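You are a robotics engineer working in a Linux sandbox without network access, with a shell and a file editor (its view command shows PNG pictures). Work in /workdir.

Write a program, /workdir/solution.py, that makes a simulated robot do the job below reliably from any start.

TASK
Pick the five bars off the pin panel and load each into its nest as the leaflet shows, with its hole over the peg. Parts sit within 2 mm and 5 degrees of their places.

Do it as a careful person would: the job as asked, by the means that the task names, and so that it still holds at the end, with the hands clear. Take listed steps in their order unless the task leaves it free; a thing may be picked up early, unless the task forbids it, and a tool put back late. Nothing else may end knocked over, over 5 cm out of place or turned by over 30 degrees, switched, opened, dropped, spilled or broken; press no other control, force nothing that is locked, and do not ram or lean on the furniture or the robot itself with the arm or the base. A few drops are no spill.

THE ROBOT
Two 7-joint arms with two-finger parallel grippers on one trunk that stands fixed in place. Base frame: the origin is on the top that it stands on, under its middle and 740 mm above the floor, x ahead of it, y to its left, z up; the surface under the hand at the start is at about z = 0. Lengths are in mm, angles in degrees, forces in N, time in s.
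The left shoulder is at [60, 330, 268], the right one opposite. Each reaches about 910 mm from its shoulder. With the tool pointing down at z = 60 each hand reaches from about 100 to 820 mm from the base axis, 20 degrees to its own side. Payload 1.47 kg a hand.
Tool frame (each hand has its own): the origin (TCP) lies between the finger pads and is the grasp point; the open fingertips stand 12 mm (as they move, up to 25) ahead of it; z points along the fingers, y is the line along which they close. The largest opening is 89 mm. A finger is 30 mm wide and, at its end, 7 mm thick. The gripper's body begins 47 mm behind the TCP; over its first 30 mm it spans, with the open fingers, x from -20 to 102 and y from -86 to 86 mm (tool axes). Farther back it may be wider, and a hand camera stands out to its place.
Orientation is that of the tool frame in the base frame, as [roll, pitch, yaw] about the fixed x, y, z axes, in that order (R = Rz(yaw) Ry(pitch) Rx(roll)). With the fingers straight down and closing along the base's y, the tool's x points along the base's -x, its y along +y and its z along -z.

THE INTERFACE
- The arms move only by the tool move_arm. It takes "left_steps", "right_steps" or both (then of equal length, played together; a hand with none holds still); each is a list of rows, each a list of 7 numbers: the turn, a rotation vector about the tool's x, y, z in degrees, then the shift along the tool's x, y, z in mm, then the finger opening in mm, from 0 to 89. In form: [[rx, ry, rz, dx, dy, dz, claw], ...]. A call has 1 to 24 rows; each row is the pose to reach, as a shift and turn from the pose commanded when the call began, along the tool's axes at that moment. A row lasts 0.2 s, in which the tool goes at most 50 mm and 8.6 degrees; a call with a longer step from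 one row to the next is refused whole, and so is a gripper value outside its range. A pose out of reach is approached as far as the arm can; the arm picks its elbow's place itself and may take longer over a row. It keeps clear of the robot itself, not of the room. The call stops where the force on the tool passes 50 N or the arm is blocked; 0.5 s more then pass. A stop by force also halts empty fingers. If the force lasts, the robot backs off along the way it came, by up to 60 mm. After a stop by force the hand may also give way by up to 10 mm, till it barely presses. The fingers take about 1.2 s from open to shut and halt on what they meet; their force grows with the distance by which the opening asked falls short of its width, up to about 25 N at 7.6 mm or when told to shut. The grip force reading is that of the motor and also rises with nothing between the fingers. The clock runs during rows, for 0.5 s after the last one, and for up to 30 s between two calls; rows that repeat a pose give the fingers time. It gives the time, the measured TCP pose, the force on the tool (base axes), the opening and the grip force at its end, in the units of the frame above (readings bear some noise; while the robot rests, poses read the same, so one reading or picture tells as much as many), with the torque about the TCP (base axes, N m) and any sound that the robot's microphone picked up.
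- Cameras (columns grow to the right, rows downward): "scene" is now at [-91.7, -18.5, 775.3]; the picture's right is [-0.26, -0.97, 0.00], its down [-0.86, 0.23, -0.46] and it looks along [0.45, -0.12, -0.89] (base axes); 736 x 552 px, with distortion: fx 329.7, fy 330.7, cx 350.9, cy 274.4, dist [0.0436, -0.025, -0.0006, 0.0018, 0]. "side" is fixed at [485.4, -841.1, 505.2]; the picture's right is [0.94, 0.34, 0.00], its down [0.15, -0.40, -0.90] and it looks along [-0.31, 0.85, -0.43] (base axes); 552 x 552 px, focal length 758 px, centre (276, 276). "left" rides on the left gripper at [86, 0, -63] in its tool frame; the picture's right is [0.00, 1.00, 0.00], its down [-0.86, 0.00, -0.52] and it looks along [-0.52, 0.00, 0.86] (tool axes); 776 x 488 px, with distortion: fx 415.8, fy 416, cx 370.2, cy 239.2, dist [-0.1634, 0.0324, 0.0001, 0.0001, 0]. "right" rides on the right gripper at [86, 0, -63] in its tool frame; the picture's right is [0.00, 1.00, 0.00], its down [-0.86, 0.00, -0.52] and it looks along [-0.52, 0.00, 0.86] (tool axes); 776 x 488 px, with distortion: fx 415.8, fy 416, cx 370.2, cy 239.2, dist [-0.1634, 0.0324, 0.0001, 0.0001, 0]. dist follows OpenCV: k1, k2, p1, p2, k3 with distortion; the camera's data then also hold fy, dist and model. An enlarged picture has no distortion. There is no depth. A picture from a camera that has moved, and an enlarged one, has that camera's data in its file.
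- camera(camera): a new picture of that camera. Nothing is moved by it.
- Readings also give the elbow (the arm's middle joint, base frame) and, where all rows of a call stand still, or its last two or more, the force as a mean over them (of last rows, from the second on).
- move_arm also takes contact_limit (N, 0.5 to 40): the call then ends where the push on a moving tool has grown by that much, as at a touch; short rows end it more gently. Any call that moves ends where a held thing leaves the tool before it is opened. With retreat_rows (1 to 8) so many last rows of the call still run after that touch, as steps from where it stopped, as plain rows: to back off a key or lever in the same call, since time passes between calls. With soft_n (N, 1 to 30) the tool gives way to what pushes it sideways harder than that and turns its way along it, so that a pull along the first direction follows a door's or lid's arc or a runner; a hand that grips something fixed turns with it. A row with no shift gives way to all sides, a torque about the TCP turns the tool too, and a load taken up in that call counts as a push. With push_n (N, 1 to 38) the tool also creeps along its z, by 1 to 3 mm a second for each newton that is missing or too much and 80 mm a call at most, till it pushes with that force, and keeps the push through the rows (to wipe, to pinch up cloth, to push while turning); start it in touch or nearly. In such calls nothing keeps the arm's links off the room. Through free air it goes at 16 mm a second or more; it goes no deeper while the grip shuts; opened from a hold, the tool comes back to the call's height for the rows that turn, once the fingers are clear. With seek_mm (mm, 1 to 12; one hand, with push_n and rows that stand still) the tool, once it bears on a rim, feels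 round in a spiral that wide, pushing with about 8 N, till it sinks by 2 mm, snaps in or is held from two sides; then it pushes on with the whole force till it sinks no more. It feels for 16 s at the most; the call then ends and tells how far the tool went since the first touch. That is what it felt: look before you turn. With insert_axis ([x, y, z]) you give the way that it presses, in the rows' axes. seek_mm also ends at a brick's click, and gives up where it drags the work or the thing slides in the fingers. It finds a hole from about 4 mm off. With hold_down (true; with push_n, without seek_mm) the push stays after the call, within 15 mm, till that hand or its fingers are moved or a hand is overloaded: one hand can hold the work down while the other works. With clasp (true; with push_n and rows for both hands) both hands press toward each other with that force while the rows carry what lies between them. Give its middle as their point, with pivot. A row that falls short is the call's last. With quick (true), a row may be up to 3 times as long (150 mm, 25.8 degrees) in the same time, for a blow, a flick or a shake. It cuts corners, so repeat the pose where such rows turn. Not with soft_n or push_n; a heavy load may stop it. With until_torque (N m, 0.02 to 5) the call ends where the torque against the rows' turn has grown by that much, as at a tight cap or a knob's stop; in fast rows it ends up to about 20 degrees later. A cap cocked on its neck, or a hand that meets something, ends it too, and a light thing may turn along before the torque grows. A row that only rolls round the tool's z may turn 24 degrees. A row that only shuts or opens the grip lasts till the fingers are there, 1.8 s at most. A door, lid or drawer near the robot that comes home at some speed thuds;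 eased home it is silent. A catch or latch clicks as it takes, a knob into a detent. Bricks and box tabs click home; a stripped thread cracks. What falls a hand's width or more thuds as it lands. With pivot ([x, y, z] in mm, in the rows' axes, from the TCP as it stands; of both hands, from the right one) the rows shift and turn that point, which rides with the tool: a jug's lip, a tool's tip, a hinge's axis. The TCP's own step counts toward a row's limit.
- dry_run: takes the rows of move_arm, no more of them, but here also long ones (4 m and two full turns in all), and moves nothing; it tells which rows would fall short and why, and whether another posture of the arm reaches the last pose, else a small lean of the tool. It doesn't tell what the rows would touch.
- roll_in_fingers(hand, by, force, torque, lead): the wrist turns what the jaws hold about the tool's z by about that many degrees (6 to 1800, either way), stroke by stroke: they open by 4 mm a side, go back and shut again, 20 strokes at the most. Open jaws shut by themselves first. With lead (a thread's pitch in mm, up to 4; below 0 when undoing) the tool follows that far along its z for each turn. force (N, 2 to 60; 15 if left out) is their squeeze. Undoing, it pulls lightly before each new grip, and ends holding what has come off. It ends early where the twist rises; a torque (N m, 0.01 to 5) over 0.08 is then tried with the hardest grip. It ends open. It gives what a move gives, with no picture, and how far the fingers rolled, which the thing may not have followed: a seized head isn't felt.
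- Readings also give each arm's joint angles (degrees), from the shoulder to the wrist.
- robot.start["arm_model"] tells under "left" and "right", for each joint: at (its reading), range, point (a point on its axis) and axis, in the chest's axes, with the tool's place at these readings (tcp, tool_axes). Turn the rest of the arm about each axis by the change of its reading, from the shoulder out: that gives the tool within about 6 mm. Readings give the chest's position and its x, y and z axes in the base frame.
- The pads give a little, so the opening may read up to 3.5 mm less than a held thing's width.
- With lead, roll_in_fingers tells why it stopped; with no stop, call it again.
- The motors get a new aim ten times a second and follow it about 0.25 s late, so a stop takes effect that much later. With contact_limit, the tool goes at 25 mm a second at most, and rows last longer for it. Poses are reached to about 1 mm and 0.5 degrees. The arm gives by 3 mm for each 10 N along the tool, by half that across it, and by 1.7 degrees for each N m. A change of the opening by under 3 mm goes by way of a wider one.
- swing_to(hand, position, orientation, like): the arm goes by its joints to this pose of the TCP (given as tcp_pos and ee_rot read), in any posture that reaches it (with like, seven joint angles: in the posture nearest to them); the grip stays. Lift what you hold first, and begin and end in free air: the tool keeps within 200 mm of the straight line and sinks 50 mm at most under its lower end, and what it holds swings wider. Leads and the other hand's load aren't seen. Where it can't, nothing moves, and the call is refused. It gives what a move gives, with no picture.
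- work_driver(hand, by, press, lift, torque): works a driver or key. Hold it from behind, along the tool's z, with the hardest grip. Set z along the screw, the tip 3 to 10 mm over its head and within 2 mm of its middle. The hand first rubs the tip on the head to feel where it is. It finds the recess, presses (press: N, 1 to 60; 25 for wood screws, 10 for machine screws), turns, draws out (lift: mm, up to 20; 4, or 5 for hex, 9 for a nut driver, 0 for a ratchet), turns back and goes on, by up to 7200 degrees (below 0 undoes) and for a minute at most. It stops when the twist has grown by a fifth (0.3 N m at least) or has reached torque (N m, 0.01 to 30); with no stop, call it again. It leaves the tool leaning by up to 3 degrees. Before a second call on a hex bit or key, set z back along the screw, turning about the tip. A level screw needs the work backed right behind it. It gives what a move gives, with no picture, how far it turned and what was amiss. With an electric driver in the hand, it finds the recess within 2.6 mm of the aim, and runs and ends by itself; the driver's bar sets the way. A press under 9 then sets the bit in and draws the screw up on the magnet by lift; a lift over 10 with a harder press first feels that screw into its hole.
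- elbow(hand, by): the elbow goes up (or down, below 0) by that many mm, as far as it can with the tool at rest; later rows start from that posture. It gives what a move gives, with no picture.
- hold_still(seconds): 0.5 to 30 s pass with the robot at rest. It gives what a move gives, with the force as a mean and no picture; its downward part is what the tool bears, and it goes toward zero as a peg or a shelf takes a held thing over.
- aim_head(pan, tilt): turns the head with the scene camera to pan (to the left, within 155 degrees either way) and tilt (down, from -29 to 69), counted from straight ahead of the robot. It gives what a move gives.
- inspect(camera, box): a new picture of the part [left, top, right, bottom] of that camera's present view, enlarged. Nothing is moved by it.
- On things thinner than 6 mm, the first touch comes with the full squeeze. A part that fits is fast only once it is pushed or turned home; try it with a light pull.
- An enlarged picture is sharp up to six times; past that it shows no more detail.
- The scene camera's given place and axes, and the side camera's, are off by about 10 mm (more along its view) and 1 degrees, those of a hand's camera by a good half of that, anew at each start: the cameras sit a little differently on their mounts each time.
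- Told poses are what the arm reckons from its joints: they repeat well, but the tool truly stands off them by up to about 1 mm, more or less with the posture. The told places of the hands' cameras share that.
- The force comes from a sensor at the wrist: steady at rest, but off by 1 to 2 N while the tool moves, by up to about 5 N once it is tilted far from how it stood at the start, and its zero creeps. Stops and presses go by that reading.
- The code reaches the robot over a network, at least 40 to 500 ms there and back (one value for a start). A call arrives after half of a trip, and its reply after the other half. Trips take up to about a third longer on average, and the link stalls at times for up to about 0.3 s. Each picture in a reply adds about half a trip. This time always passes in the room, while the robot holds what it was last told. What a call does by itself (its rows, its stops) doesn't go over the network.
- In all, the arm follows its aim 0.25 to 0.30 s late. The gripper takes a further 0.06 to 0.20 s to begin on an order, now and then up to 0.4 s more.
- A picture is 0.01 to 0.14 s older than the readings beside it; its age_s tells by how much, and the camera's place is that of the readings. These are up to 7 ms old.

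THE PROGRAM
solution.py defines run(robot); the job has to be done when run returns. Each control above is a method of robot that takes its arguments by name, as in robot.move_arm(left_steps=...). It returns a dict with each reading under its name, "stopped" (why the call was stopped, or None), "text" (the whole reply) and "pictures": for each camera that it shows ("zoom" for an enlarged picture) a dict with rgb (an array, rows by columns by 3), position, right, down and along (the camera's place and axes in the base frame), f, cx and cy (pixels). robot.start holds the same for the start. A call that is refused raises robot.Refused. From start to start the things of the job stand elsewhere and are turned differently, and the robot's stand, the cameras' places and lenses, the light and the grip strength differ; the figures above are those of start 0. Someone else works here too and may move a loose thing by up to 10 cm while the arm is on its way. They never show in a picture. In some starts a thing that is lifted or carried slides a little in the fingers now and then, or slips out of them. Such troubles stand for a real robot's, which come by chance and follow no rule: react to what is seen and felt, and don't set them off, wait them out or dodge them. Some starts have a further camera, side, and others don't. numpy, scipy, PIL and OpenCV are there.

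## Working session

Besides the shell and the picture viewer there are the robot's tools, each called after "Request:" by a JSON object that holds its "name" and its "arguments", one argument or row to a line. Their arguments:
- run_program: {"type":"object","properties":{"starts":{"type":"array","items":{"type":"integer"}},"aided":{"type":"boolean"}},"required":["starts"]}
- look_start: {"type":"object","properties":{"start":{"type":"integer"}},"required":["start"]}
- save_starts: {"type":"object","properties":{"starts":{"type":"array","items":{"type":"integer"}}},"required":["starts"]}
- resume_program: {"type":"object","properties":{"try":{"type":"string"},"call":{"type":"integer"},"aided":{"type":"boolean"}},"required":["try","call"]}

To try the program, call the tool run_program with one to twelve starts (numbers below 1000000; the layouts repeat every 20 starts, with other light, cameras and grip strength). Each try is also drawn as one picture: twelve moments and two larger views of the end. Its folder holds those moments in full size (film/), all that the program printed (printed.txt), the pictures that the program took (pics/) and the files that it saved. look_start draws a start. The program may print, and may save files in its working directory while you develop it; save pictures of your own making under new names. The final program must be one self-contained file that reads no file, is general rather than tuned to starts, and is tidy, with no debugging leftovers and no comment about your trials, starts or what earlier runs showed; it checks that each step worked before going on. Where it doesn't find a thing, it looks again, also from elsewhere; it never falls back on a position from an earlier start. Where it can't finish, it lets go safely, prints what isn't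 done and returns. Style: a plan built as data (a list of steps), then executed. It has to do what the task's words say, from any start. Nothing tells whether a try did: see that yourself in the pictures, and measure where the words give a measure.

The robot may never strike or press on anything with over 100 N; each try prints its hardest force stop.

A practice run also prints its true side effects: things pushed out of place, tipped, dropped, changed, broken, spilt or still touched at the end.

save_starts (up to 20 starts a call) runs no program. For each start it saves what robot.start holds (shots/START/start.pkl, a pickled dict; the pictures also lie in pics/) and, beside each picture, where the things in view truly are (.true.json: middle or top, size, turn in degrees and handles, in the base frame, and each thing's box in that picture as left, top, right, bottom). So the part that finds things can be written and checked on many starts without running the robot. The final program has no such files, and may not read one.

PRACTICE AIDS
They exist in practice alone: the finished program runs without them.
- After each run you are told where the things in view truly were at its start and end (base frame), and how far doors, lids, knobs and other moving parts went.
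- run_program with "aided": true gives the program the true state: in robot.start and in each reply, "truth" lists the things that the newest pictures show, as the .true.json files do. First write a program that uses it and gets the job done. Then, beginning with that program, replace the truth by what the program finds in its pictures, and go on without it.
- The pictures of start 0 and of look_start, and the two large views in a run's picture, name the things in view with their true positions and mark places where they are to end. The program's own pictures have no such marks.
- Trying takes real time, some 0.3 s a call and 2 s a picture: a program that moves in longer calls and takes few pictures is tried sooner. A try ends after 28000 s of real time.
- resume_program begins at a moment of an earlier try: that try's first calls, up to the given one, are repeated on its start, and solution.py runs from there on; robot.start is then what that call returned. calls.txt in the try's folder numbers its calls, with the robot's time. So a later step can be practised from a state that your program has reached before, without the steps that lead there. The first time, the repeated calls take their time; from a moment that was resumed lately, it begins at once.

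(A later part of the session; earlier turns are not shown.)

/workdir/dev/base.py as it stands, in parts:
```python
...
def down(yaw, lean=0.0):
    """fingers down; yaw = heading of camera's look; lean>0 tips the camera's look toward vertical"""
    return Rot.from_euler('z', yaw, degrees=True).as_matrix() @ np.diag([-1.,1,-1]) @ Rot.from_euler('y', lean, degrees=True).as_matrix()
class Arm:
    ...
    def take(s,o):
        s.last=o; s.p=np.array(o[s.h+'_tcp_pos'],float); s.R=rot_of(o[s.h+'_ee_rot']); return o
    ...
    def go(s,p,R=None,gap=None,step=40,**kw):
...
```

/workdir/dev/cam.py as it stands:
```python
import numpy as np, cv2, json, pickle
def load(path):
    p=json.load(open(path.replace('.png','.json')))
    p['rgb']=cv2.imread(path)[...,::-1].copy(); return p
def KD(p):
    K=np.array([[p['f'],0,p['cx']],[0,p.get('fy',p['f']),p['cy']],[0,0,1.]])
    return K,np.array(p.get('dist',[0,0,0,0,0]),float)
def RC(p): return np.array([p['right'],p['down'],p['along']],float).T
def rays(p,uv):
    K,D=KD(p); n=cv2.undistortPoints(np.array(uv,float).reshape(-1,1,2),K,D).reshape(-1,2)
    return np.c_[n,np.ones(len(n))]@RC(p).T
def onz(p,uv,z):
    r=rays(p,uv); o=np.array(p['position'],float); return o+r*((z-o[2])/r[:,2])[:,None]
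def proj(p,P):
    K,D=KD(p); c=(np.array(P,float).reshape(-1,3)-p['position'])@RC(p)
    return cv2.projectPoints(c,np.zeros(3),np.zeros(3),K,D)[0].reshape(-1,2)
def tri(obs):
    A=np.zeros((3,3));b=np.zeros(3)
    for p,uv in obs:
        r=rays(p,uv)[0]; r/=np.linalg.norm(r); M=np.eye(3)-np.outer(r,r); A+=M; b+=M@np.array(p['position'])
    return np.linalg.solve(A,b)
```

```bash
cd /workdir/dev; cat > kin.py <<'E'
import numpy as np, pickle
from scipy.spatial.transform import Rotation as Rot
from base import down
st=pickle.load(open('/workdir/shots/0/start.pkl','rb'))
def fk(m,q,chest=np.array([0,0,268.1])):
    R=np.eye(3);t=np.zeros(3);pts=[];axs=[]
    for p,a,d in zip(m['point'],m['axis'],np.radians(np.array(q)-m['at'])):
        p=np.array(p);a=np.array(a);a=a/np.linalg.norm(a)
        pts.append(R@p+t+chest);axs.append(R@a)
        Ri=Rot.from_rotvec(a*d).as_matrix(); t=t+R@(p-Ri@p); R=R@Ri
    return R@m['tcp']+t+chest,R@np.array(m['tool_axes']).T,np.array(pts),np.array(axs)
def ik(m,p,R,q,it=100):
    q=np.array(q,float); lo,hi=np.array(m['range']).T
    for _ in range(it):
        P,RR,pts,axs=fk(m,q)
        e=np.r_[p-P,200*Rot.from_matrix(R@RR.T).as_rotvec()]
        if np.linalg.norm(e)<0.05: return q
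        J=np.r_[np.cross(axs,P-pts).T,200*axs.T]
        dq=J.T@np.linalg.solve(J@J.T+100*np.eye(6),e); dq=np.degrees(dq); dq*=min(1,15/np.abs(dq).max())
        q=np.clip(q+dq,lo,hi)
    return None
if __name__=='__main__':
    m=st['arm_model']['right']; np.set_printoptions(precision=0,suppress=True,linewidth=150)
    print(fk(m,[42.9, -65.8, -21.2, 180.0, -21.5, 66.2, -137.0])[0])
    rng=np.random.default_rng(0); lo,hi=np.array(m['range']).T
    sols=[]
    for k in range(150):
        q=ik(m,np.array([205,-330,68.]),down(180),rng.uniform(lo,hi))
        if q is not None: sols.append(q)
    sols.sort(key=lambda q:q[0])
    for q in sols:
        _,_,pts,_=fk(m,q)
        if pts[3][2]>330 and q[1]<0: print(q,'elbow',pts[3],'wrist',pts[4],'margin',np.minimum(q-lo,hi-q).min().round())
E
python kin.py
```

```text
[ 217. -250.  111.]
[ -83.  -45.   58.  170. -129.  -50.  108.] elbow [  81. -140.  496.] wrist [ 228. -402.  315.] margin 11.0
[ -55.  -23.   41.  165. -154.  -36.  142.] elbow [  43. -246.  553.] wrist [ 265. -377.  315.] margin 16.0
[ -29.  -17.   22.  164. -168.  -33.  163.] elbow [  36. -294.  563.] wrist [ 277. -353.  315.] margin 7.0
[ -13.  -15.   10.  163. -175.  -32.  173.] elbow [  35. -315.  564.] wrist [ 280. -340.  315.] margin 0.0
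[ -13.  -15.   10.  163. -175.  -32.  173.] elbow [  35. -315.  564.] wrist [ 280. -340.  315.] margin 0.0
[  61.  -26.  -45.  166.  149.  -37. -136.] elbow [  46. -430.  548.] wrist [ 259. -277.  315.] margin 15.0
[  73.  -34.  -52.  168.  139.  -42. -121.] elbow [  60. -474.  529.] wrist [ 244. -265.  315.] margin 13.0
[  76.  -37.  -54.  169.  136.  -44. -117.] elbow [  65. -486.  522.] wrist [ 240. -262.  315.] margin 12.0
[ 91. -57. -63. 173. 121. -61. -97.] elbow [ 110. -563.  446.] wrist [ 214. -255.  315.] margin 8.0
[ 91. -58. -63. 173. 120. -62. -96.] elbow [ 112. -565.  443.] wrist [ 213. -254.  315.] margin 8.0
```

```bash
cd /workdir/dev; cat > k2.py <<'E'
from kin import *
m=st['arm_model']['right']; np.set_printoptions(precision=0,suppress=True,linewidth=150)
q0=[53.2, -44.0, -19.5, 147.8, -13.9, 75.0, 43]
for y in (-215,-255,-275,-315,-335,-375,-395,-435):
  for lean in (0,-5,-8,-10,-12,-15):
    out=[]
    for z in (70,110):
        q=ik(m,np.array([205,y,z]),down(180,lean),q0,300)
        out.append(q)
    print(y,lean,*out)
E
python k2.py
```

```text
-215 0 None [ 50. -61. -16. 179. -16.  61.  50.]
-215 -5 [ 50. -46. -23. 180. -17.  49.  47.] [ 51. -55. -20. 176. -15.  62.  47.]
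-215 -8 [ 51. -43. -25. 178. -16.  50.  45.] [ 51. -51. -22. 174. -13.  62.  45.]
-215 -10 [ 52. -41. -26. 176. -15.  51.  43.] [ 52. -49. -23. 173. -13.  62.  44.]
-215 -12 [ 53. -39. -28. 175. -14.  51.  42.] [ 52. -47. -24. 172. -12.  63.  43.]
-215 -15 [ 55. -36. -30. 173. -12.  52.  40.] [ 53. -44. -26. 170. -10.  64.  41.]
-255 0 None None
-255 -5 None [ 43. -64. -24. 179. -20.  69.  41.]
-255 -8 [ 42. -52. -29. 181. -23.  57.  39.] [ 44. -60. -26. 177. -19.  69.  40.]
-255 -10 [ 43. -49. -30. 179. -22.  57.  38.] [ 44. -57. -27. 175. -19.  69.  39.]
-255 -12 [ 45. -46. -32. 178. -21.  57.  37.] [ 45. -54. -28. 174. -18.  69.  38.]
-255 -15 [ 46. -42. -34. 176. -19.  58.  36.] [ 46. -51. -30. 172. -17.  69.  37.]
-275 0 None None
-275 -5 None [ 38. -69. -26. 180. -23.  73.  37.]
-275 -8 None [ 40. -64. -28. 177. -22.  72.  37.]
-275 -10 [ 39. -52. -33. 180. -26.  60.  35.] [ 41. -61. -29. 176. -22.  72.  36.]
-275 -12 [ 40. -49. -34. 179. -25.  60.  34.] [ 41. -58. -30. 175. -21.  72.  35.]
-275 -15 [ 42. -45. -36. 176. -23.  60.  33.] [ 43. -54. -32. 173. -20.  72.  34.]
-315 0 None None
-315 -5 None [ 30. -75. -32. 180. -30.  79.  29.]
-315 -8 None [ 32. -70. -33. 178. -29.  78.  29.]
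-315 -10 [ 30. -58. -38. 181. -33.  66.  28.] [ 33. -66. -34. 176. -28.  78.  29.]
-315 -12 [ 32. -54. -39. 179. -32.  66.  28.] [ 34. -63. -35. 175. -28.  77.  29.]
-315 -15 [ 34. -50. -41. 177. -30.  65.  27.] [ 36. -58. -37. 173. -27.  77.  29.]
-335 0 None None
-335 -5 None [ 26. -77. -35. 180. -33.  82.  25.]
-335 -8 None [ 28. -71. -36. 178. -32.  81.  26.]
-335 -10 [ 26. -60. -42. 180. -37.  68.  24.] [ 30. -68. -37. 176. -32.  80.  26.]
-335 -12 [ 28. -56. -42. 179. -36.  68.  24.] [ 31. -65. -38. 175. -31.  80.  26.]
-335 -15 [ 31. -51. -44. 176. -34.  68.  24.] [ 33. -60. -39. 173. -30.  79.  26.]
-375 0 None None
-375 -5 None [ 20. -79. -42. 178. -41.  85.  18.]
-375 -8 [ 18. -65. -48. 180. -46.  72.  17.] [ 22. -73. -43. 176. -40.  84.  19.]
-375 -10 [ 20. -61. -48. 179. -44.  72.  18.] [ 24. -70. -43. 174. -39.  84.  19.]
-375 -12 [ 23. -58. -49. 177. -43.  71.  18.] [ 26. -67. -44. 173. -38.  83.  20.]
-375 -15 [ 26. -53. -50. 175. -41.  71.  19.] [ 28. -62. -45. 171. -37.  83.  20.]
-395 0 None [ 12. -88. -46. 180. -46.  88.  12.]
-395 -5 [ 12. -70. -52. 181. -51.  74.  12.] [ 17. -79. -46. 177. -44.  86.  15.]
-395 -8 [ 16. -64. -52. 179. -49.  73.  14.] [ 20. -74. -46. 174. -43.  85.  16.]
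-395 -10 [ 18. -61. -52. 177. -48.  73.  15.] [ 22. -70. -47. 173. -42.  85.  16.]
-395 -12 [ 21. -58. -52. 176. -47.  72.  15.] [ 24. -67. -47. 172. -41.  84.  17.]
-395 -15 [ 24. -54. -53. 173. -45.  72.  16.] [ 26. -63. -48. 170. -40.  84.  17.]
-435 0 [  3. -77. -62. 180. -62.  77.   4.] [ 10. -86. -53. 176. -53.  89.   6.]
-435 -5 [ 10. -68. -59. 177. -58.  75.   7.] [ 15. -78. -53. 173. -51.  87.   9.]
-435 -8 [ 14. -64. -59. 175. -56.  75.   9.] [ 18. -73. -53. 171. -49.  87.  10.]
-435 -10 [ 17. -61. -59. 173. -54.  74.  10.] [ 20. -70. -53. 170. -48.  87.  11.]
-435 -12 [ 19. -58. -59. 172. -53.  74.  10.] [ 22. -67. -53. 168. -48.  86.  12.]
-435 -15 [ 22. -54. -60. 170. -51.  74.  11.] [ 24. -63. -54. 167. -46.  86.  12.]
```

```bash
cd /workdir; cat dev/base.py > solution.py; sed -n '/^def KD/,/^def tri/p' dev/cam.py | grep -v '^def tri' >> solution.py; cat >> solution.py <<'E'
def zoom(robot,cam,pic,P,w):
    u,v=proj(pic,P)[0]; H,W=pic['rgb'].shape[:2]; h=w*H/W
    b=[int(max(0,u-w/2)),int(max(0,v-h/2)),int(min(W,u+w/2)),int(min(H,v+h/2))]
    return robot.inspect(camera=cam,box=b)['pictures']['zoom']
def run(robot):
    a=Arm(robot,'right'); keep={}
    side=robot.start['pictures']['side']
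    keep['s_nest']=zoom(robot,'side',side,[205,-335,50],150)
    keep['s_panel']=zoom(robot,'side',side,[205,0,30],110)
    def view(name,p,yaw,lean,targets):
        o=a.go(p,down(yaw,lean)); o=robot.hold_still(seconds=0.5); a.take(o)
        pic=robot.camera(camera='right')['pictures']['right']; pic['tcp']=a.p; pic['R']=a.R; keep[name]=pic
        for i,(P,w) in enumerate(targets):
            z=zoom(robot,'right',pic,P,w); z['tcp']=a.p; z['R']=a.R; keep[f'{name}_{i}']=z
    N=[205,-215,50]
    view('a',[270,-275,230],0,28,[([205,-275,35],520)])
    view('b',[260,-215,130],0,28,[(N,330)])
    view('c',[225,-215,110],0,0,[(N,330)])
    view('d',[205,-190,120],-45,0,[(N,330)])
    view('e',[205,-190,110],-90,0,[(N,380)])
    view('f',[205,-215,110],-179,-10,[(N,330)])
    view('g',[205,-275,200],-179,0,[([205,-275,35],520)])
    C=[205,15,30]
    view('h',[205,75,200],-179,0,[([205,75,25],520)])
    view('i',[205,15,90],-179,0,[(C,330)])
    view('j',[205,45,90],-90,0,[(C,380)])
    view('k',[215,15,90],0,0,[(C,330)])
    view('l',[260,15,110],0,28,[(C,330)])
    view('m',[260,75,200],0,28,[([205,75,25],520)])
    for g in (50,25,13,0):
        a.go([205,-100,90],down(0),gap=g)
        a.take(robot.move_arm(right_steps=[[0,0,0,0,0,0,g]]))
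        pic=robot.camera(camera='right')['pictures']['right']; pic['tcp']=a.p; pic['R']=a.R; pic['gap']=a.last['right_finger_gap']; keep[f'fin{g}']=pic
        z=zoom(robot,'side',side,a.p+[0,0,20],130);z['tcp']=a.p; z['R']=a.R; keep[f'sfin{g}']=z
    a.go([300,-250,150],down(20),gap=20)
    z=zoom(robot,'side',side,a.p+[-20,0,90],300);z['tcp']=a.p; z['R']=a.R; keep['sg1']=z
    z=zoom(robot,'side',side,a.p+[0,0,0],100);z['tcp']=a.p; z['R']=a.R; keep['sg1f']=z
    a.go([300,-250,150],down(-70),gap=20)
    z=zoom(robot,'side',side,a.p+[0,0,90],300);z['tcp']=a.p; z['R']=a.R; keep['sg2']=z
    z=zoom(robot,'side',side,a.p+[0,0,0],100);z['tcp']=a.p; z['R']=a.R; keep['sg2f']=z
    pickle.dump(keep,open('keep.pkl','wb'))
E
```

```text
(no output)
```

Request:
{"name": "run_program", "arguments": {
  "starts": [0],
  "aided": true
}}

```text
start 0: the program ran to its end; ended at 76 s after 76 calls; force stops 0; side effects: none; picture: runs/004_start0/film.png
truly, at the start (base frame, mm): drilled brass bar middle [209.0, 98.0, 27.0], turned 87.0 degrees; drilled black bar middle [205.0, 195.0, 34.0], turned -90.0 degrees; drilled blue bar middle [205.0, -45.0, 34.0], turned -90.0 degrees; drilled steel bar middle [205.0, 135.0, 34.0], turned 90.0 degrees; drilled red bar middle [201.0, 37.0, 27.0], turned 90.0 degrees; leaflet middle [521.0, -167.0, 133.0], turned -96.0 degrees
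truly, at the end (base frame, mm): drilled brass bar middle [209.0, 98.0, 27.0], turned 87.0 degrees; drilled black bar middle [205.0, 195.0, 34.0], turned -90.0 degrees; drilled blue bar middle [205.0, -45.0, 34.0], turned -90.0 degrees; drilled steel bar middle [205.0, 135.0, 34.0], turned 90.0 degrees; drilled red bar middle [201.0, 37.0, 27.0], turned 90.0 degrees; leaflet middle [521.0, -167.0, 133.0], turned -96.0 degrees
[ 259.7 -215.7  129.7] [-179.7, -28.4, -180.0] None [-1.0, 0.5, -0.2] 89.0 [57.8, -19.9, -36.7, 150.2, -0.2, 72.1, -154.4] []
go [ 225 -215  110] -> [ 225.6 -215.2  109.6] [180.0, 0.0, 179.9] None [0.0, 0.0, 0.1] 89.0 [47.7, -53.6, -17.0, 176.8, -16.4, 56.7, -133.3] []
go [ 205 -190  120] -> [ 204.8 -189.4  120.9] [180.0, 0.5, 134.8] None [0.3, 0.1, -0.1] 89.0 [45.8, -54.0, -1.4, 175.9, -1.9, 58.1, -88.9] []
go [ 205 -190  110] -> [ 205.1 -190.3  109.6] [-179.9, -0.3, 89.8] None [-0.4, 0.1, -0.2] 89.0 [37.7, -52.7, 8.0, 177.2, 8.1, 55.4, -51.9] []
go [ 205 -215  110] -> [ 205.1 -214.9  110.6] [179.9, 9.9, 1.1] None [0.0, 0.2, -0.2] 89.0 [15.3, -48.0, 20.1, 172.3, 21.3, 64.9, 15.9] []
go [ 205 -275  200] -> [ 204.9 -275.3  199.4] [-179.6, 0.1, 0.8] None [0.2, 0.3, -0.1] 89.0 [9.3, -75.3, 7.9, 169.1, 8.2, 86.2, 10.0] []
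go [205  75 200] -> [203.2  75.3 198.8] [179.8, 0.0, 1.2] None [-0.6, 0.9, 0.3] 89.0 [-4.8, -18.4, 70.7, 127.3, 19.9, 60.6, 53.7] []
go [205  15  90] -> [205.   13.8  90.1] [179.8, 0.0, 1.1] None [0.1, 0.0, -0.2] 89.0 [-6.1, -15.2, 74.7, 146.6, 23.0, 40.1, 48.9] []
go [205  45  90] -> [204.9  45.9  90.2] [-180.0, 0.0, 89.9] None [0.0, 0.5, 1.0] 89.0 [-1.1, 1.9, 69.8, 141.6, -2.9, 37.8, -18.8] []
go [215  15  90] -> [215.3  14.8  89.8] [180.0, 0.0, -179.8] None [-0.1, 0.8, 0.1] 89.0 [8.5, -6.5, 57.8, 146.5, 9.2, 37.4, -121.3] []
go [260  15 110] -> [259.3  15.  110.2] [-179.8, -28.0, -180.0] None [0.0, 0.3, -0.5] 89.0 [-1.2, 16.0, 52.4, 126.0, 10.2, 62.4, -134.2] []
go [260  75 200] -> [260.8  64.8 184.3] [-180.0, -28.2, -179.9] None [-0.2, 0.2, -0.8] 89.0 [2.4, 16.6, 54.1, 112.8, 10.4, 73.5, -127.3] []
go [ 205 -100   90] -> [ 204.  -100.4   89.2] [179.7, -0.1, 179.8] None [-0.1, 0.6, 0.4] 49.9 [13.9, -36.2, 50.1, 164.9, 38.6, 47.1, -150.3] []
go [ 205 -100   90] -> [ 205.  -100.3   90.4] [179.9, 0.3, 179.8] None [0.4, 0.2, -0.2] 25.0 [13.9, -36.5, 50.3, 164.8, 38.3, 47.2, -149.9] []
go [ 205 -100   90] -> [205.4 -99.2  90.3] [-179.6, 0.1, -179.7] None [-0.2, 0.0, -0.3] 12.8 [13.4, -35.9, 50.7, 164.2, 37.6, 47.3, -149.9] []
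go [ 205 -100   90] -> [ 205.1 -100.2   89.4] [179.8, -0.2, 179.8] None [0.1, 0.3, -0.3] 0.0 [13.7, -35.9, 50.1, 164.7, 38.3, 47.1, -150.3] []
go [ 300 -250  150] -> [ 300.1 -249.9  150.6] [179.9, 0.0, -159.8] None [0.7, 1.1, 0.3] 19.8 [27.9, -40.8, -9.9, 164.4, -7.6, 56.3, -175.6] []
go [ 300 -250  150] -> [ 300.  -249.7  149.4] [-179.7, 0.2, 109.9] None [0.5, 0.7, 0.1] 19.8 [12.4, -40.3, 6.5, 164.4, 4.8, 56.0, -95.2] []
```

```bash
cd /workdir/dev; cat > kv.py <<'E'
import sys,pickle,cv2,numpy as np,os
k=pickle.load(open(sys.argv[1],'rb')); out=sys.argv[2]; cols=int(sys.argv[3]); sc=float(os.environ.get('SC',1))
ims=[]
for n in sys.argv[4:]:
    i=np.ascontiguousarray(k[n]['rgb'][...,::-1]); i=cv2.resize(i,None,fx=sc,fy=sc,interpolation=cv2.INTER_AREA if sc<1 else cv2.INTER_CUBIC); cv2.putText(i,n,(4,14),0,0.5,(0,255,255),1); ims.append(i)
H=max(i.shape[0] for i in ims); W=max(i.shape[1] for i in ims)
m=np.zeros(((len(ims)+cols-1)//cols*H,cols*W,3),np.uint8)
for j,i in enumerate(ims): m[j//cols*H:j//cols*H+i.shape[0],j%cols*W:j%cols*W+i.shape[1]]=i
cv2.imwrite(out,m)
E
K=../runs/004_start0/keep.pkl; python kv.py $K a.png 2 b_0 c_0 e_0 f_0;  python kv.py $K b.png 2 i_0 j_0 k_0 l_0; python kv.py $K c.png 3 s_nest sg1 sg2 s_panel sg1f sg2f
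```

```text
(no output)
```

View /workdir/dev/a.png

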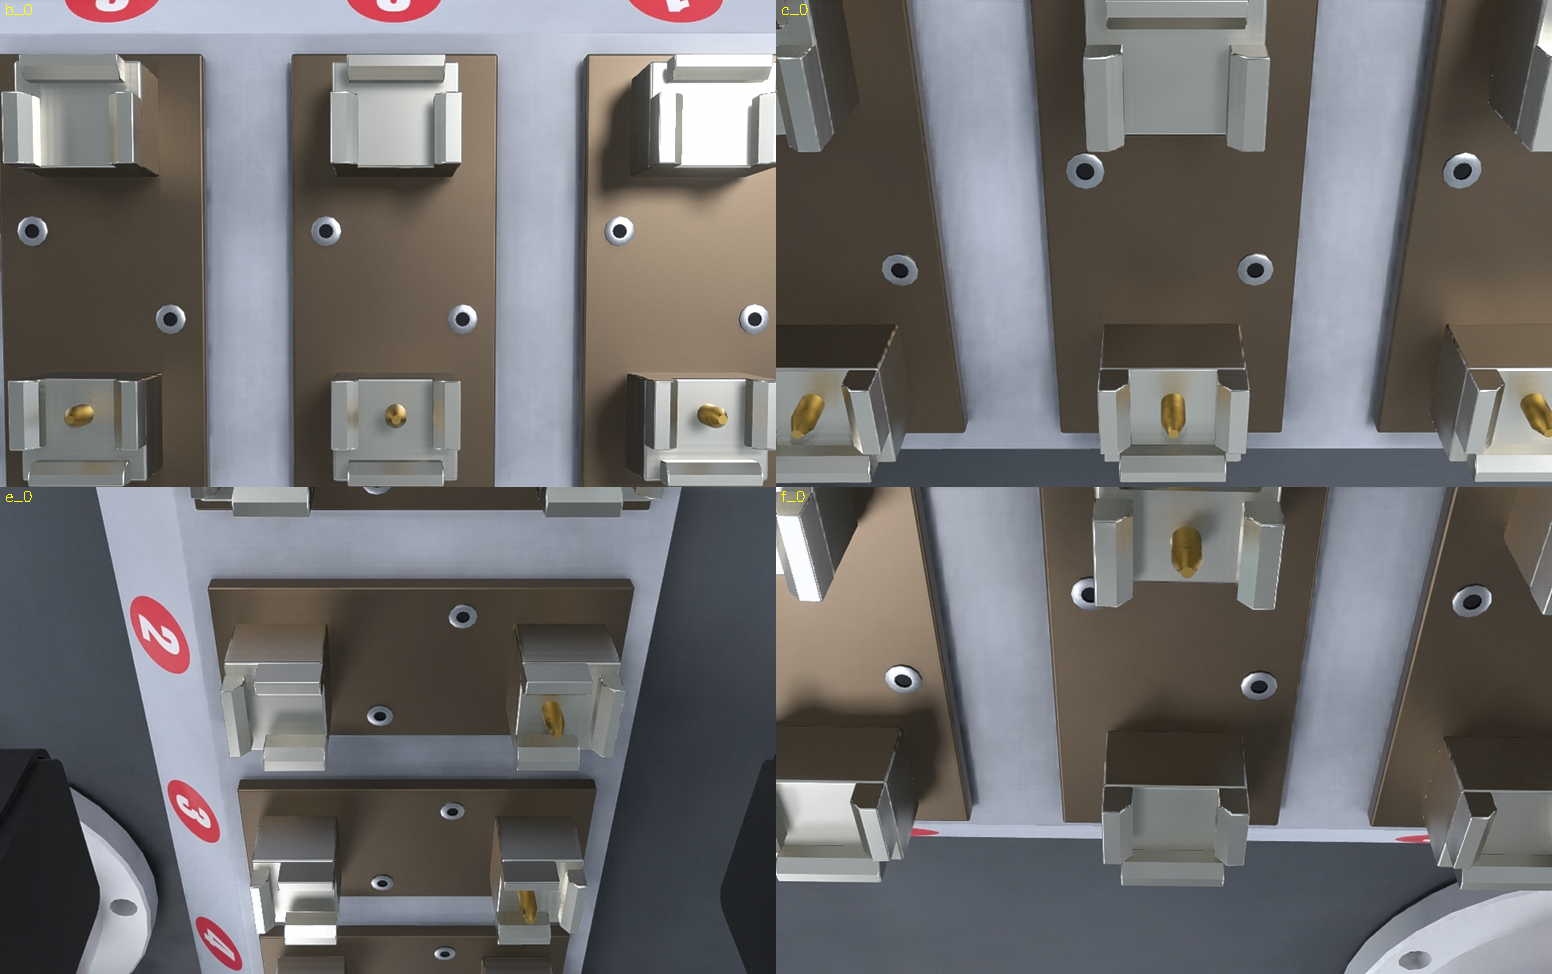

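View /workdir/dev/b.png

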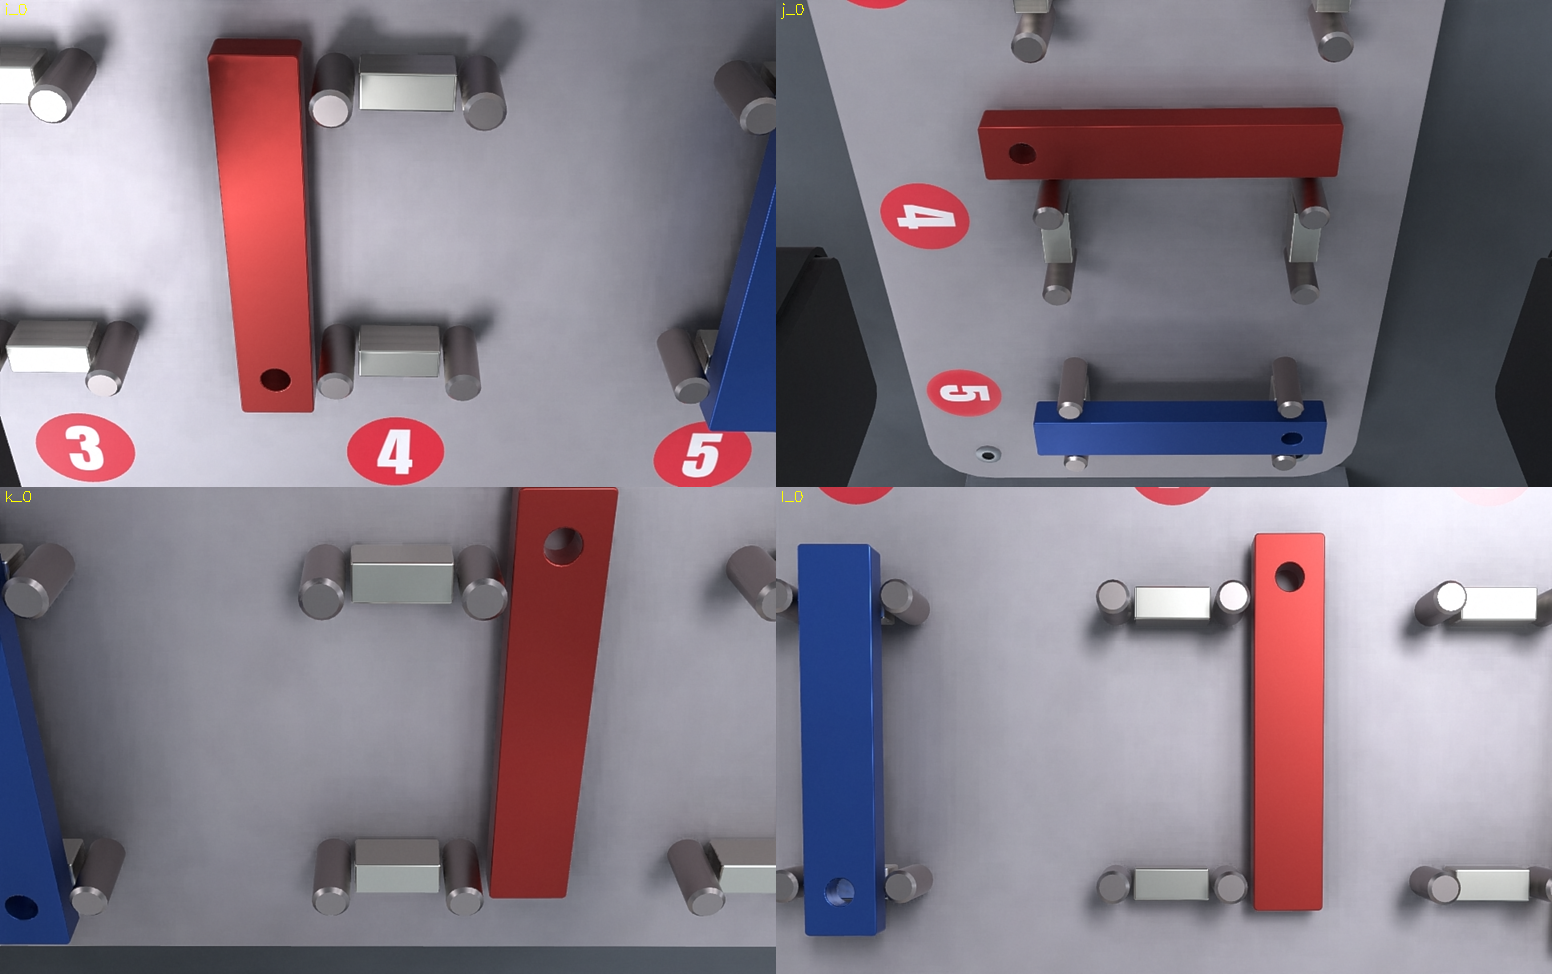

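View /workdir/dev/c.png

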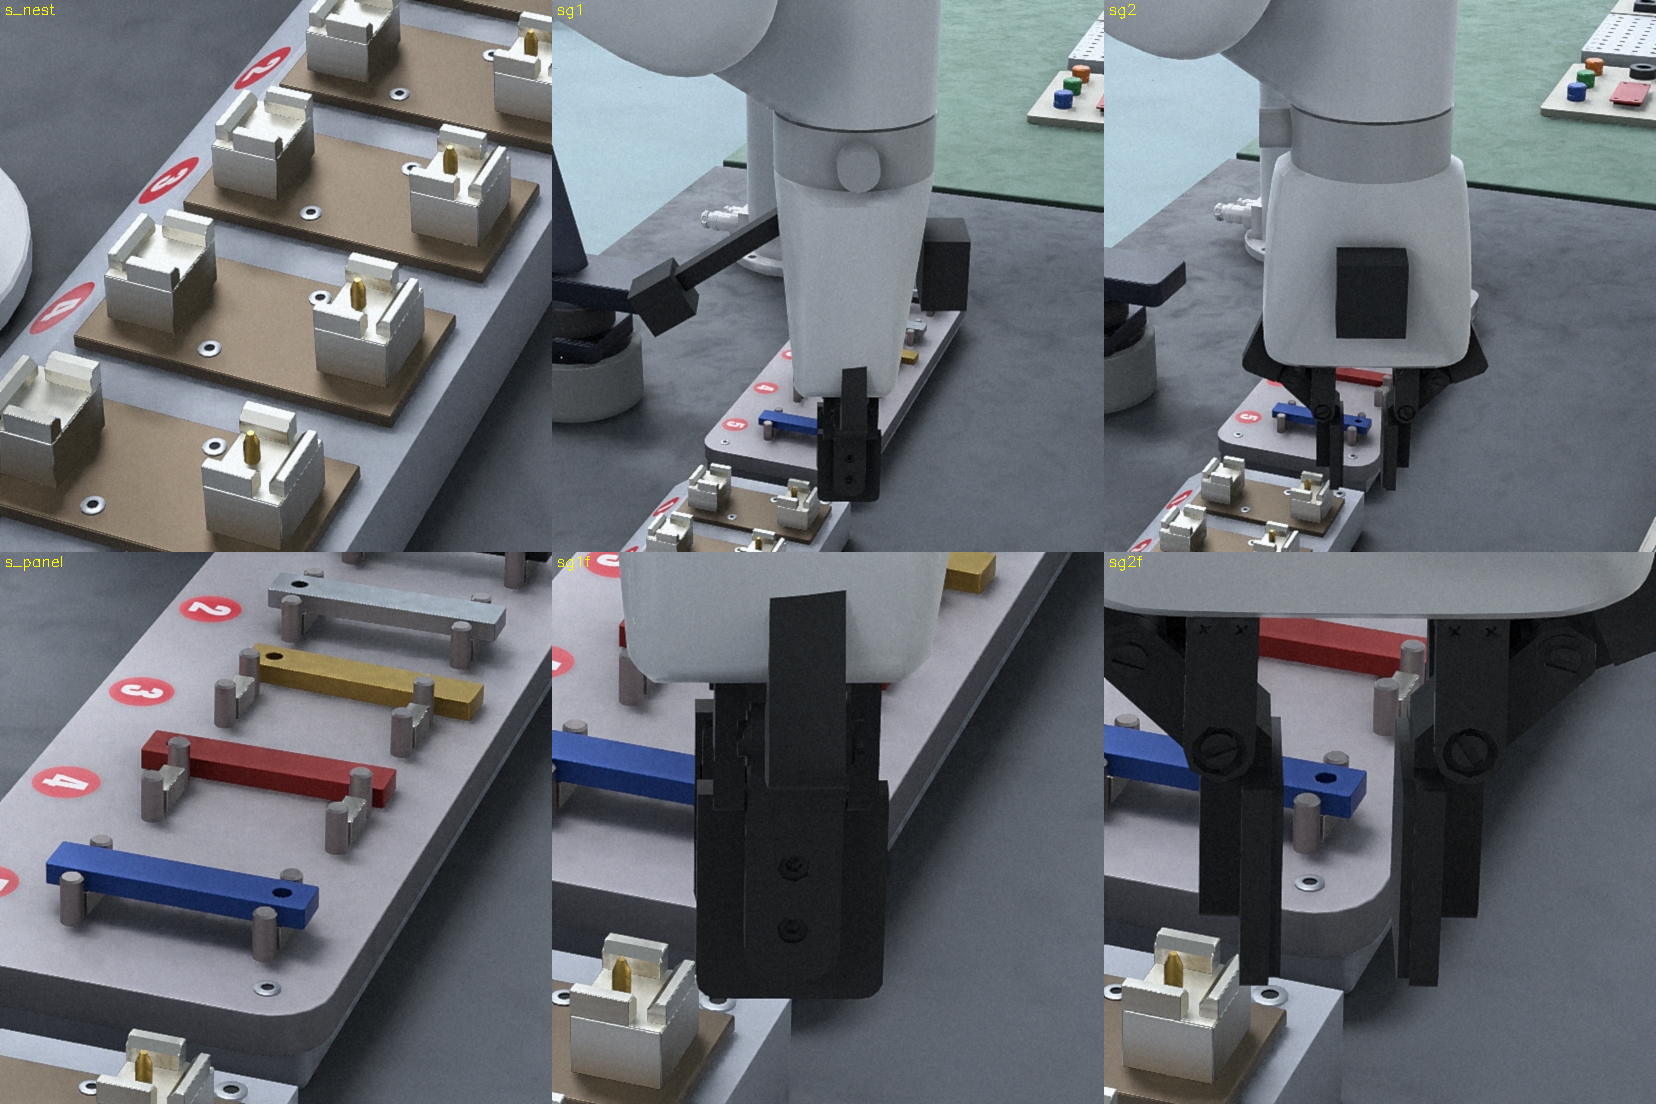

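```bash
cd /workdir/dev; cat > ba0.py <<'E'
from cam import *
from scipy.spatial.transform import Rotation as Rot
from scipy.optimize import least_squares
np.set_printoptions(precision=2,suppress=True,linewidth=150)
k=pickle.load(open('../runs/004_start0/keep.pkl','rb'))
views=[n for n in k if len(n)==3 and n[1]=='_' and n[0]!='s']
def blobs(p):
    im=cv2.GaussianBlur(p['rgb'],(0,0),0.8).astype(np.float32); out=[]
    red=(im[...,0]-np.maximum(im[...,1],im[...,2]))/(im[...,0]+20)
    g=im.mean(2)
    for kind,mask in [('disc',red>0.25)]+[('screw',g<t) for t in (70,)]:
        cs,_=cv2.findContours(mask.astype(np.uint8),cv2.RETR_LIST,cv2.CHAIN_APPROX_NONE)
        for c in cs:
            if len(c)<12: continue
            (x,y),(a,b),ang=cv2.fitEllipse(c); A=cv2.contourArea(c)
            if abs(A/(np.pi*a*b/4)-1)>0.04 or b>3*a: continue
            if kind=='disc' and b<25: continue
            if kind=='screw' and b>25: continue
            out.append((kind,np.array([x,y]),b))
    return out
pts={}
for i in range(5):
    y=-155-60*i
    pts[f'fd{i}']=[148,y,22]; pts[f'fsa{i}']=[196,y-14,35]; pts[f'fsb{i}']=[214,y+14,35]
    pts[f'pd{i}']=[150,195-60*i,24]
for n,P in dict(fc1=[168,-128,32],fc2=[242,-128,32],fc3=[168,-422,32],fc4=[242,-422,32],pc1=[155,220,24],pc2=[240,220,24],pc3=[155,-70,24],pc4=[240,-70,24]).items(): pts[n]=P
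obs=[]
for v in views:
    p=k[v]
    for kind,uv,b in blobs(p):
        best=min((np.linalg.norm(onz(p,uv,P[2])[0]-P),n) for n,P in pts.items() if (n[1]=='d')==(kind=='disc'))
        if best[0]<13: obs.append((v,best[1],uv))
names=[n for n in pts if sum(o[1]==n for o in obs)>=2]; obs=[o for o in obs if o[1] in names]
print(len(obs),{n:sum(o[1]==n for o in obs) for n in names})
def cam(v,x):
    p=dict(k[v]); R=RC(p); j=views.index(v); e=x[6+6*j:12+6*j]
    p['position']=np.array(p['position'])+p['R']@x[:3]+e[:3]
    R=Rot.from_rotvec(np.radians(e[3:])).as_matrix()@R@Rot.from_rotvec(np.radians(x[3:6])).as_matrix()
    p['right'],p['down'],p['along']=R.T; return p
n0=6+6*len(views)
def res(x):
    cs={v:cam(v,x) for v in views}; X=x[n0:].reshape(-1,3)
    r=[(proj(cs[v],X[names.index(n)])[0]-uv)/0.3 for v,n,uv in obs]
    return np.r_[np.concatenate(r),(x[6:n0].reshape(-1,6)/[.5,.5,.5,.1,.1,.1]).ravel()]
if __name__=='__main__':
    s=least_squares(res,np.r_[np.zeros(n0),np.array([pts[n] for n in names],float).ravel()],loss='soft_l1',x_scale='jac')
    x=s.x; print('mount',x[:6]); print('rms',np.median(np.abs(s.fun[:2*len(obs)]))*0.3)
    for v,e in zip(views,x[6:n0].reshape(-1,6)): print(v,e)
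    for n,X in zip(names,x[n0:].reshape(-1,3)): print(n,X)
    pickle.dump({v:cam(v,x) for v in views},open('cams.pkl','wb'))
E
python ba0.py
```

```text
Traceback (most recent call last):
  File "/workdir/dev/ba0.py", line 30, in <module>
    for kind,uv,b in blobs(p):
                     ~~~~~^^^
  File "/workdir/dev/ba0.py", line 16, in blobs
    if abs(A/(np.pi*a*b/4)-1)>0.04 or b>3*a: continue
           ~^^~~~~~~~~~~~~
ZeroDivisionError: float division by zero
```

```bash
cd /workdir/dev; sed -i 's/if abs(A\/(np.pi/if a<2 or abs(A\/(np.pi/' ba0.py; python ba0.py
```

```text
42 {'fsa0': 4, 'pd0': 2, 'fd1': 2, 'fsa1': 5, 'fsb1': 4, 'fd2': 3, 'fsa2': 2, 'fsb2': 5, 'pd2': 3, 'fsa3': 2, 'pd3': 4, 'fsb4': 2, 'pd4': 4}
mount [-0.11 -2.27  1.46 -0.3   0.2  -0.06]
rms 0.026927918401696616
a_0 [ 0.03  0.15  0.09  0.03 -0.   -0.02]
b_0 [ 0.   -0.13  0.2  -0.03  0.   -0.02]
c_0 [ 0.17 -0.13 -0.03 -0.01 -0.01  0.01]
d_0 [-0.05  0.06  0.13 -0.01  0.02  0.01]
e_0 [-0.2  -0.02 -0.11  0.01 -0.01 -0.  ]
f_0 [ 0.13 -0.17 -0.21 -0.01 -0.03  0.02]
g_0 [-0.09  0.27 -0.08  0.05  0.01 -0.02]
h_0 [-0.13 -0.11  0.03 -0.02  0.03 -0.03]
i_0 [ 0.03 -0.03 -0.12  0.02 -0.01  0.04]
j_0 [ 0.1   0.01  0.06 -0.02 -0.01  0.  ]
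k_0 [-0. -0.  0. -0. -0.  0.]
l_0 [-0.  0.  0. -0. -0.  0.]
m_0 [-0.01  0.13  0.03  0.02  0.   -0.  ]
fsa0 [ 200.38 -169.26   33.28]
pd0 [151.07 195.09  24.81]
fd1 [ 148.35 -215.03   20.95]
fsa1 [ 200.43 -229.51   33.24]
fsb1 [ 218.47 -201.38   33.28]
fd2 [ 148.37 -275.12   20.99]
fsa2 [ 200.42 -289.75   33.31]
fsb2 [ 218.52 -261.67   33.19]
pd2 [151.21  74.69  24.93]
fsa3 [ 200.3  -349.37   32.19]
pd3 [151.15  14.5   24.74]
fsb4 [ 218.33 -381.68   32.23]
pd4 [151.32 -45.43  25.07]
```

```bash
cd /workdir/dev; cat > t1.py <<'E'
from cam import *
np.set_printoptions(precision=2,suppress=True,linewidth=150)
c=pickle.load(open('cams.pkl','rb'))
def T(n,**o):
    obs=[(c[k+'_0'],v) for k,v in o.items()]; X=tri(obs); print(n,X,[np.round(proj(p,X)[0]-v,1).tolist() for p,v in obs])
T('peg tip',b=(396,418),c=(397,434),e=(559,246),f=(411,85))
T('near block inner floor edge -y',b=(357,166),c=(346,135))
T('near block inner floor edge +y',b=(434,166),c=(453,135))
T('near wall top outer inner-end -y',b=(331,165),c=(310,150))
T('near wall top outer inner-end +y',b=(461,165),c=(490,151))
T('far block inner floor corner -y',b=(332,380),c=(323,368))
T('far block inner floor corner +y',b=(460,380),c=(472,368))
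T('plate corner near -y',b=(293,55),e=(210,94),f=(503,336))
T('plate corner near +y',b=(497,55),f=(288,334))
T('plate corner far -y',c=(286,432),e=(632,94))
T('pin top a',i=(329,108),j=(534,216),k=(463,415),l=(455,399))
T('pin top b',i=(484,111),j=(529,296),k=(330,415),l=(337,399))
T('pin top c',i=(334,385),j=(272,216),k=(484,110),l=(457,109))
T('pin top d',i=(462,386),j=(280,296),k=(321,110),l=(336,109))
T('red hole',i=(275,380),j=(246,153),k=(563,58),l=(514,88))
T('red corner',i=(209,56),j=(567,124),k=(566,410),l=(546,422))
T('red corner',i=(242,412),j=(202,125),l=(549,46))
T('rest corner',i=(360,73),k=(439,404),l=(432,412))
T('rest corner',i=(455,110),k=(356,378),l=(359,381))
E
python t1.py
```

```text
peg tip [ 236.61 -215.33   54.31] [[0.0, 1.8], [0.6, -1.0], [-1.4, 1.1], [-0.8, -0.7]]
near block inner floor edge -y [ 189.13 -222.77   46.71] [[-0.4, -0.0], [0.7, 0.0]]
near block inner floor edge +y [ 189.12 -207.91   46.73] [[0.8, -0.0], [-1.0, 0.0]]
near wall top outer inner-end -y [ 189.57 -227.51   51.2 ] [[-0.7, -0.0], [1.0, 0.0]]
near wall top outer inner-end +y [ 189.59 -203.16   51.49] [[1.0, -0.1], [-1.2, 0.0]]
far block inner floor corner -y [ 230.02 -227.56   45.6 ] [[0.2, 0.0], [-0.2, -0.0]]
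far block inner floor corner +y [ 230.01 -202.9    45.65] [[-0.4, 0.0], [0.6, 0.0]]
plate corner near -y [ 151.29 -232.81    1.69] [[25.8, -24.2], [-10.9, 64.5], [-35.8, -58.6]]
plate corner near +y [ 164.66 -194.57   32.12] [[-0.5, 0.0], [-0.5, 0.1]]
plate corner far -y [ 281.   -234.9   -16.53] [[27.8, -40.7], [27.9, 32.2]]
pin top a [232.27  25.5   37.16] [[-0.0, 1.1], [3.2, 0.5], [1.0, -1.9], [-0.8, -1.2]]
pin top b [232.52   4.07  37.62] [[-0.4, 1.0], [0.1, -1.2], [0.0, 0.9], [-1.1, -0.1]]
pin top c [180.33  25.52  36.87] [[-0.5, -1.0], [-0.3, -0.1], [-0.2, 1.5], [-0.3, -1.4]]
pin top d [180.42   3.95  37.19] [[-0.1, 0.8], [0.5, -1.9], [-1.3, 2.5], [-0.4, -1.7]]
red hole [175.34  36.37  30.79] [[-1.0, -0.5], [-0.3, -0.3], [-0.5, 1.3], [-0.8, -1.0]]
red corner [237.24  43.18  30.86] [[-3.0, -1.1], [-0.2, 0.1], [-1.5, 0.6], [-0.7, -1.3]]
red corner [167.65  42.77  30.76] [[-1.6, -1.6], [0.0, 1.1], [-0.5, -1.3]]
rest corner [235.38  21.7   31.59] [[-2.2, -0.9], [-1.2, 0.7], [-0.5, -1.1]]
rest corner [229.73   7.92  31.66] [[-2.6, -0.4], [-1.2, 0.4], [-0.9, -0.4]]
```

```bash
cd /workdir; cat > dev/base2.py <<'E'
import numpy as np, cv2, pickle, time
from scipy.spatial.transform import Rotation as Rot
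np.set_printoptions(precision=2,suppress=True,linewidth=150)
def rot_of(rpy): return Rot.from_euler('xyz', rpy, degrees=True).as_matrix()
def down(yaw, lean=0.0):
    return Rot.from_euler('z', yaw, degrees=True).as_matrix() @ np.diag([-1.,1,-1]) @ Rot.from_euler('y', lean, degrees=True).as_matrix()
class Arm:
    def __init__(s, robot, hand):
        s.r=robot; s.h=hand; s.take(robot.start); s.gap=s.last[hand+'_finger_gap']; s.cp=s.p.copy(); s.cR=s.R.copy()
    def take(s,o):
        s.last=o; s.p=np.array(o[s.h+'_tcp_pos'],float); s.R=rot_of(o[s.h+'_ee_rot']); return o
    def rep(s,tag):
        o=s.last
        print(tag,'cmd',s.cp,'err',s.p-s.cp,Rot.from_matrix(s.R@s.cR.T).as_rotvec(degrees=True),o['stopped'],o[s.h+'_wrist_force'],o[s.h+'_finger_gap'],o[s.h+'_grasp_force'],'t',o['time'])
    def go(s,p,R=None,gap=None,step=40,**kw):
        R=s.cR if R is None else R
        if gap is not None: s.gap=gap
        while True:
            d=s.cR.T@(np.array(p,float)-s.cp); rv=Rot.from_matrix(s.cR.T@R).as_rotvec(degrees=True)
            n=max(1,int(np.ceil(max(np.linalg.norm(d)/step,np.linalg.norm(rv)/7))))
            rows=[list(map(float,[*(rv*k/n),*(d*k/n),s.gap])) for k in range(1,n+1)][:24]
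            o=s.take(s.r.move_arm(**{s.h+'_steps':rows},**kw))
            s.cp=s.cp+s.cR@rows[-1][3:6]; s.cR=s.cR@Rot.from_rotvec(rows[-1][:3],degrees=True).as_matrix()
            if n<=24 or o['stopped']: break
        s.rep('go')
        if o['stopped']: s.cp=s.p.copy(); s.cR=s.R.copy()
        return o
    def hold(s,t=0.5): s.take(s.r.hold_still(seconds=t)); s.rep('  hold')
E
cat dev/base2.py > solution.py; sed -n '/^def KD/,/^def tri/p' dev/cam.py | grep -v '^def tri' >> solution.py; cat >> solution.py <<'E'
def run(robot):
    a=Arm(robot,'right'); keep={}
    def shot(n,box=None):
        p=robot.camera(camera='right')['pictures']['right'] if box is None else robot.inspect(camera='right',box=box)['pictures']['zoom']
        p['tcp']=a.p;p['R']=a.R;p['gap']=a.last['right_finger_gap'];keep[n]=p
    a.go([250,-100,200],down(0),gap=20); a.hold(); a.hold(2)
    a.go([205,-15,80]); a.hold(); a.hold(2)
    for d in ([.5,0,0],[.5,0,0],[-.5,0,0],[0,.5,0],[0,-1,0],[0,0,-.5],[0,0,1],[0,0,0],[-.5,.5,-.5]):
        a.go(a.cp+d); a.hold()
    for g in (20,10):
        a.go([205,-15,54],gap=g); a.hold()
        o=a.go([205,-15,44],step=0.6,contact_limit=3); print(o['text'][-300:]); a.hold(); print(a.p)
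        a.go(a.cp+[0,0,0]); a.hold()
        a.go(a.cp+[0,0,1]); a.hold()
        a.go(a.cp+[0,0,1]); a.hold()
        a.go([205,-15,80]); a.hold()
    a.go([206,-45,80],gap=22); shot('pre'); 
    a.go([206,-45,53],step=3,contact_limit=4); shot('low')
    o=a.go(a.cp,gap=0); print(o['text']); shot('grip')
    a.go([206,-45,110]); shot('held'); shot('heldz',[200,170,540,488])
    a.go([209.5,-215,95]); a.hold(); shot('hover')
    a.go([209.5,-215,85]); a.hold(); shot('hover2')
    a.go([209.5,-215,66],step=1,contact_limit=4); a.hold(); shot('in')
    a.go(a.cp,gap=22); shot('open')
    a.go([209.5,-215,110]); shot('up')
    pickle.dump(keep,open('keep.pkl','wb'))
E
```

```text
(no output)
```

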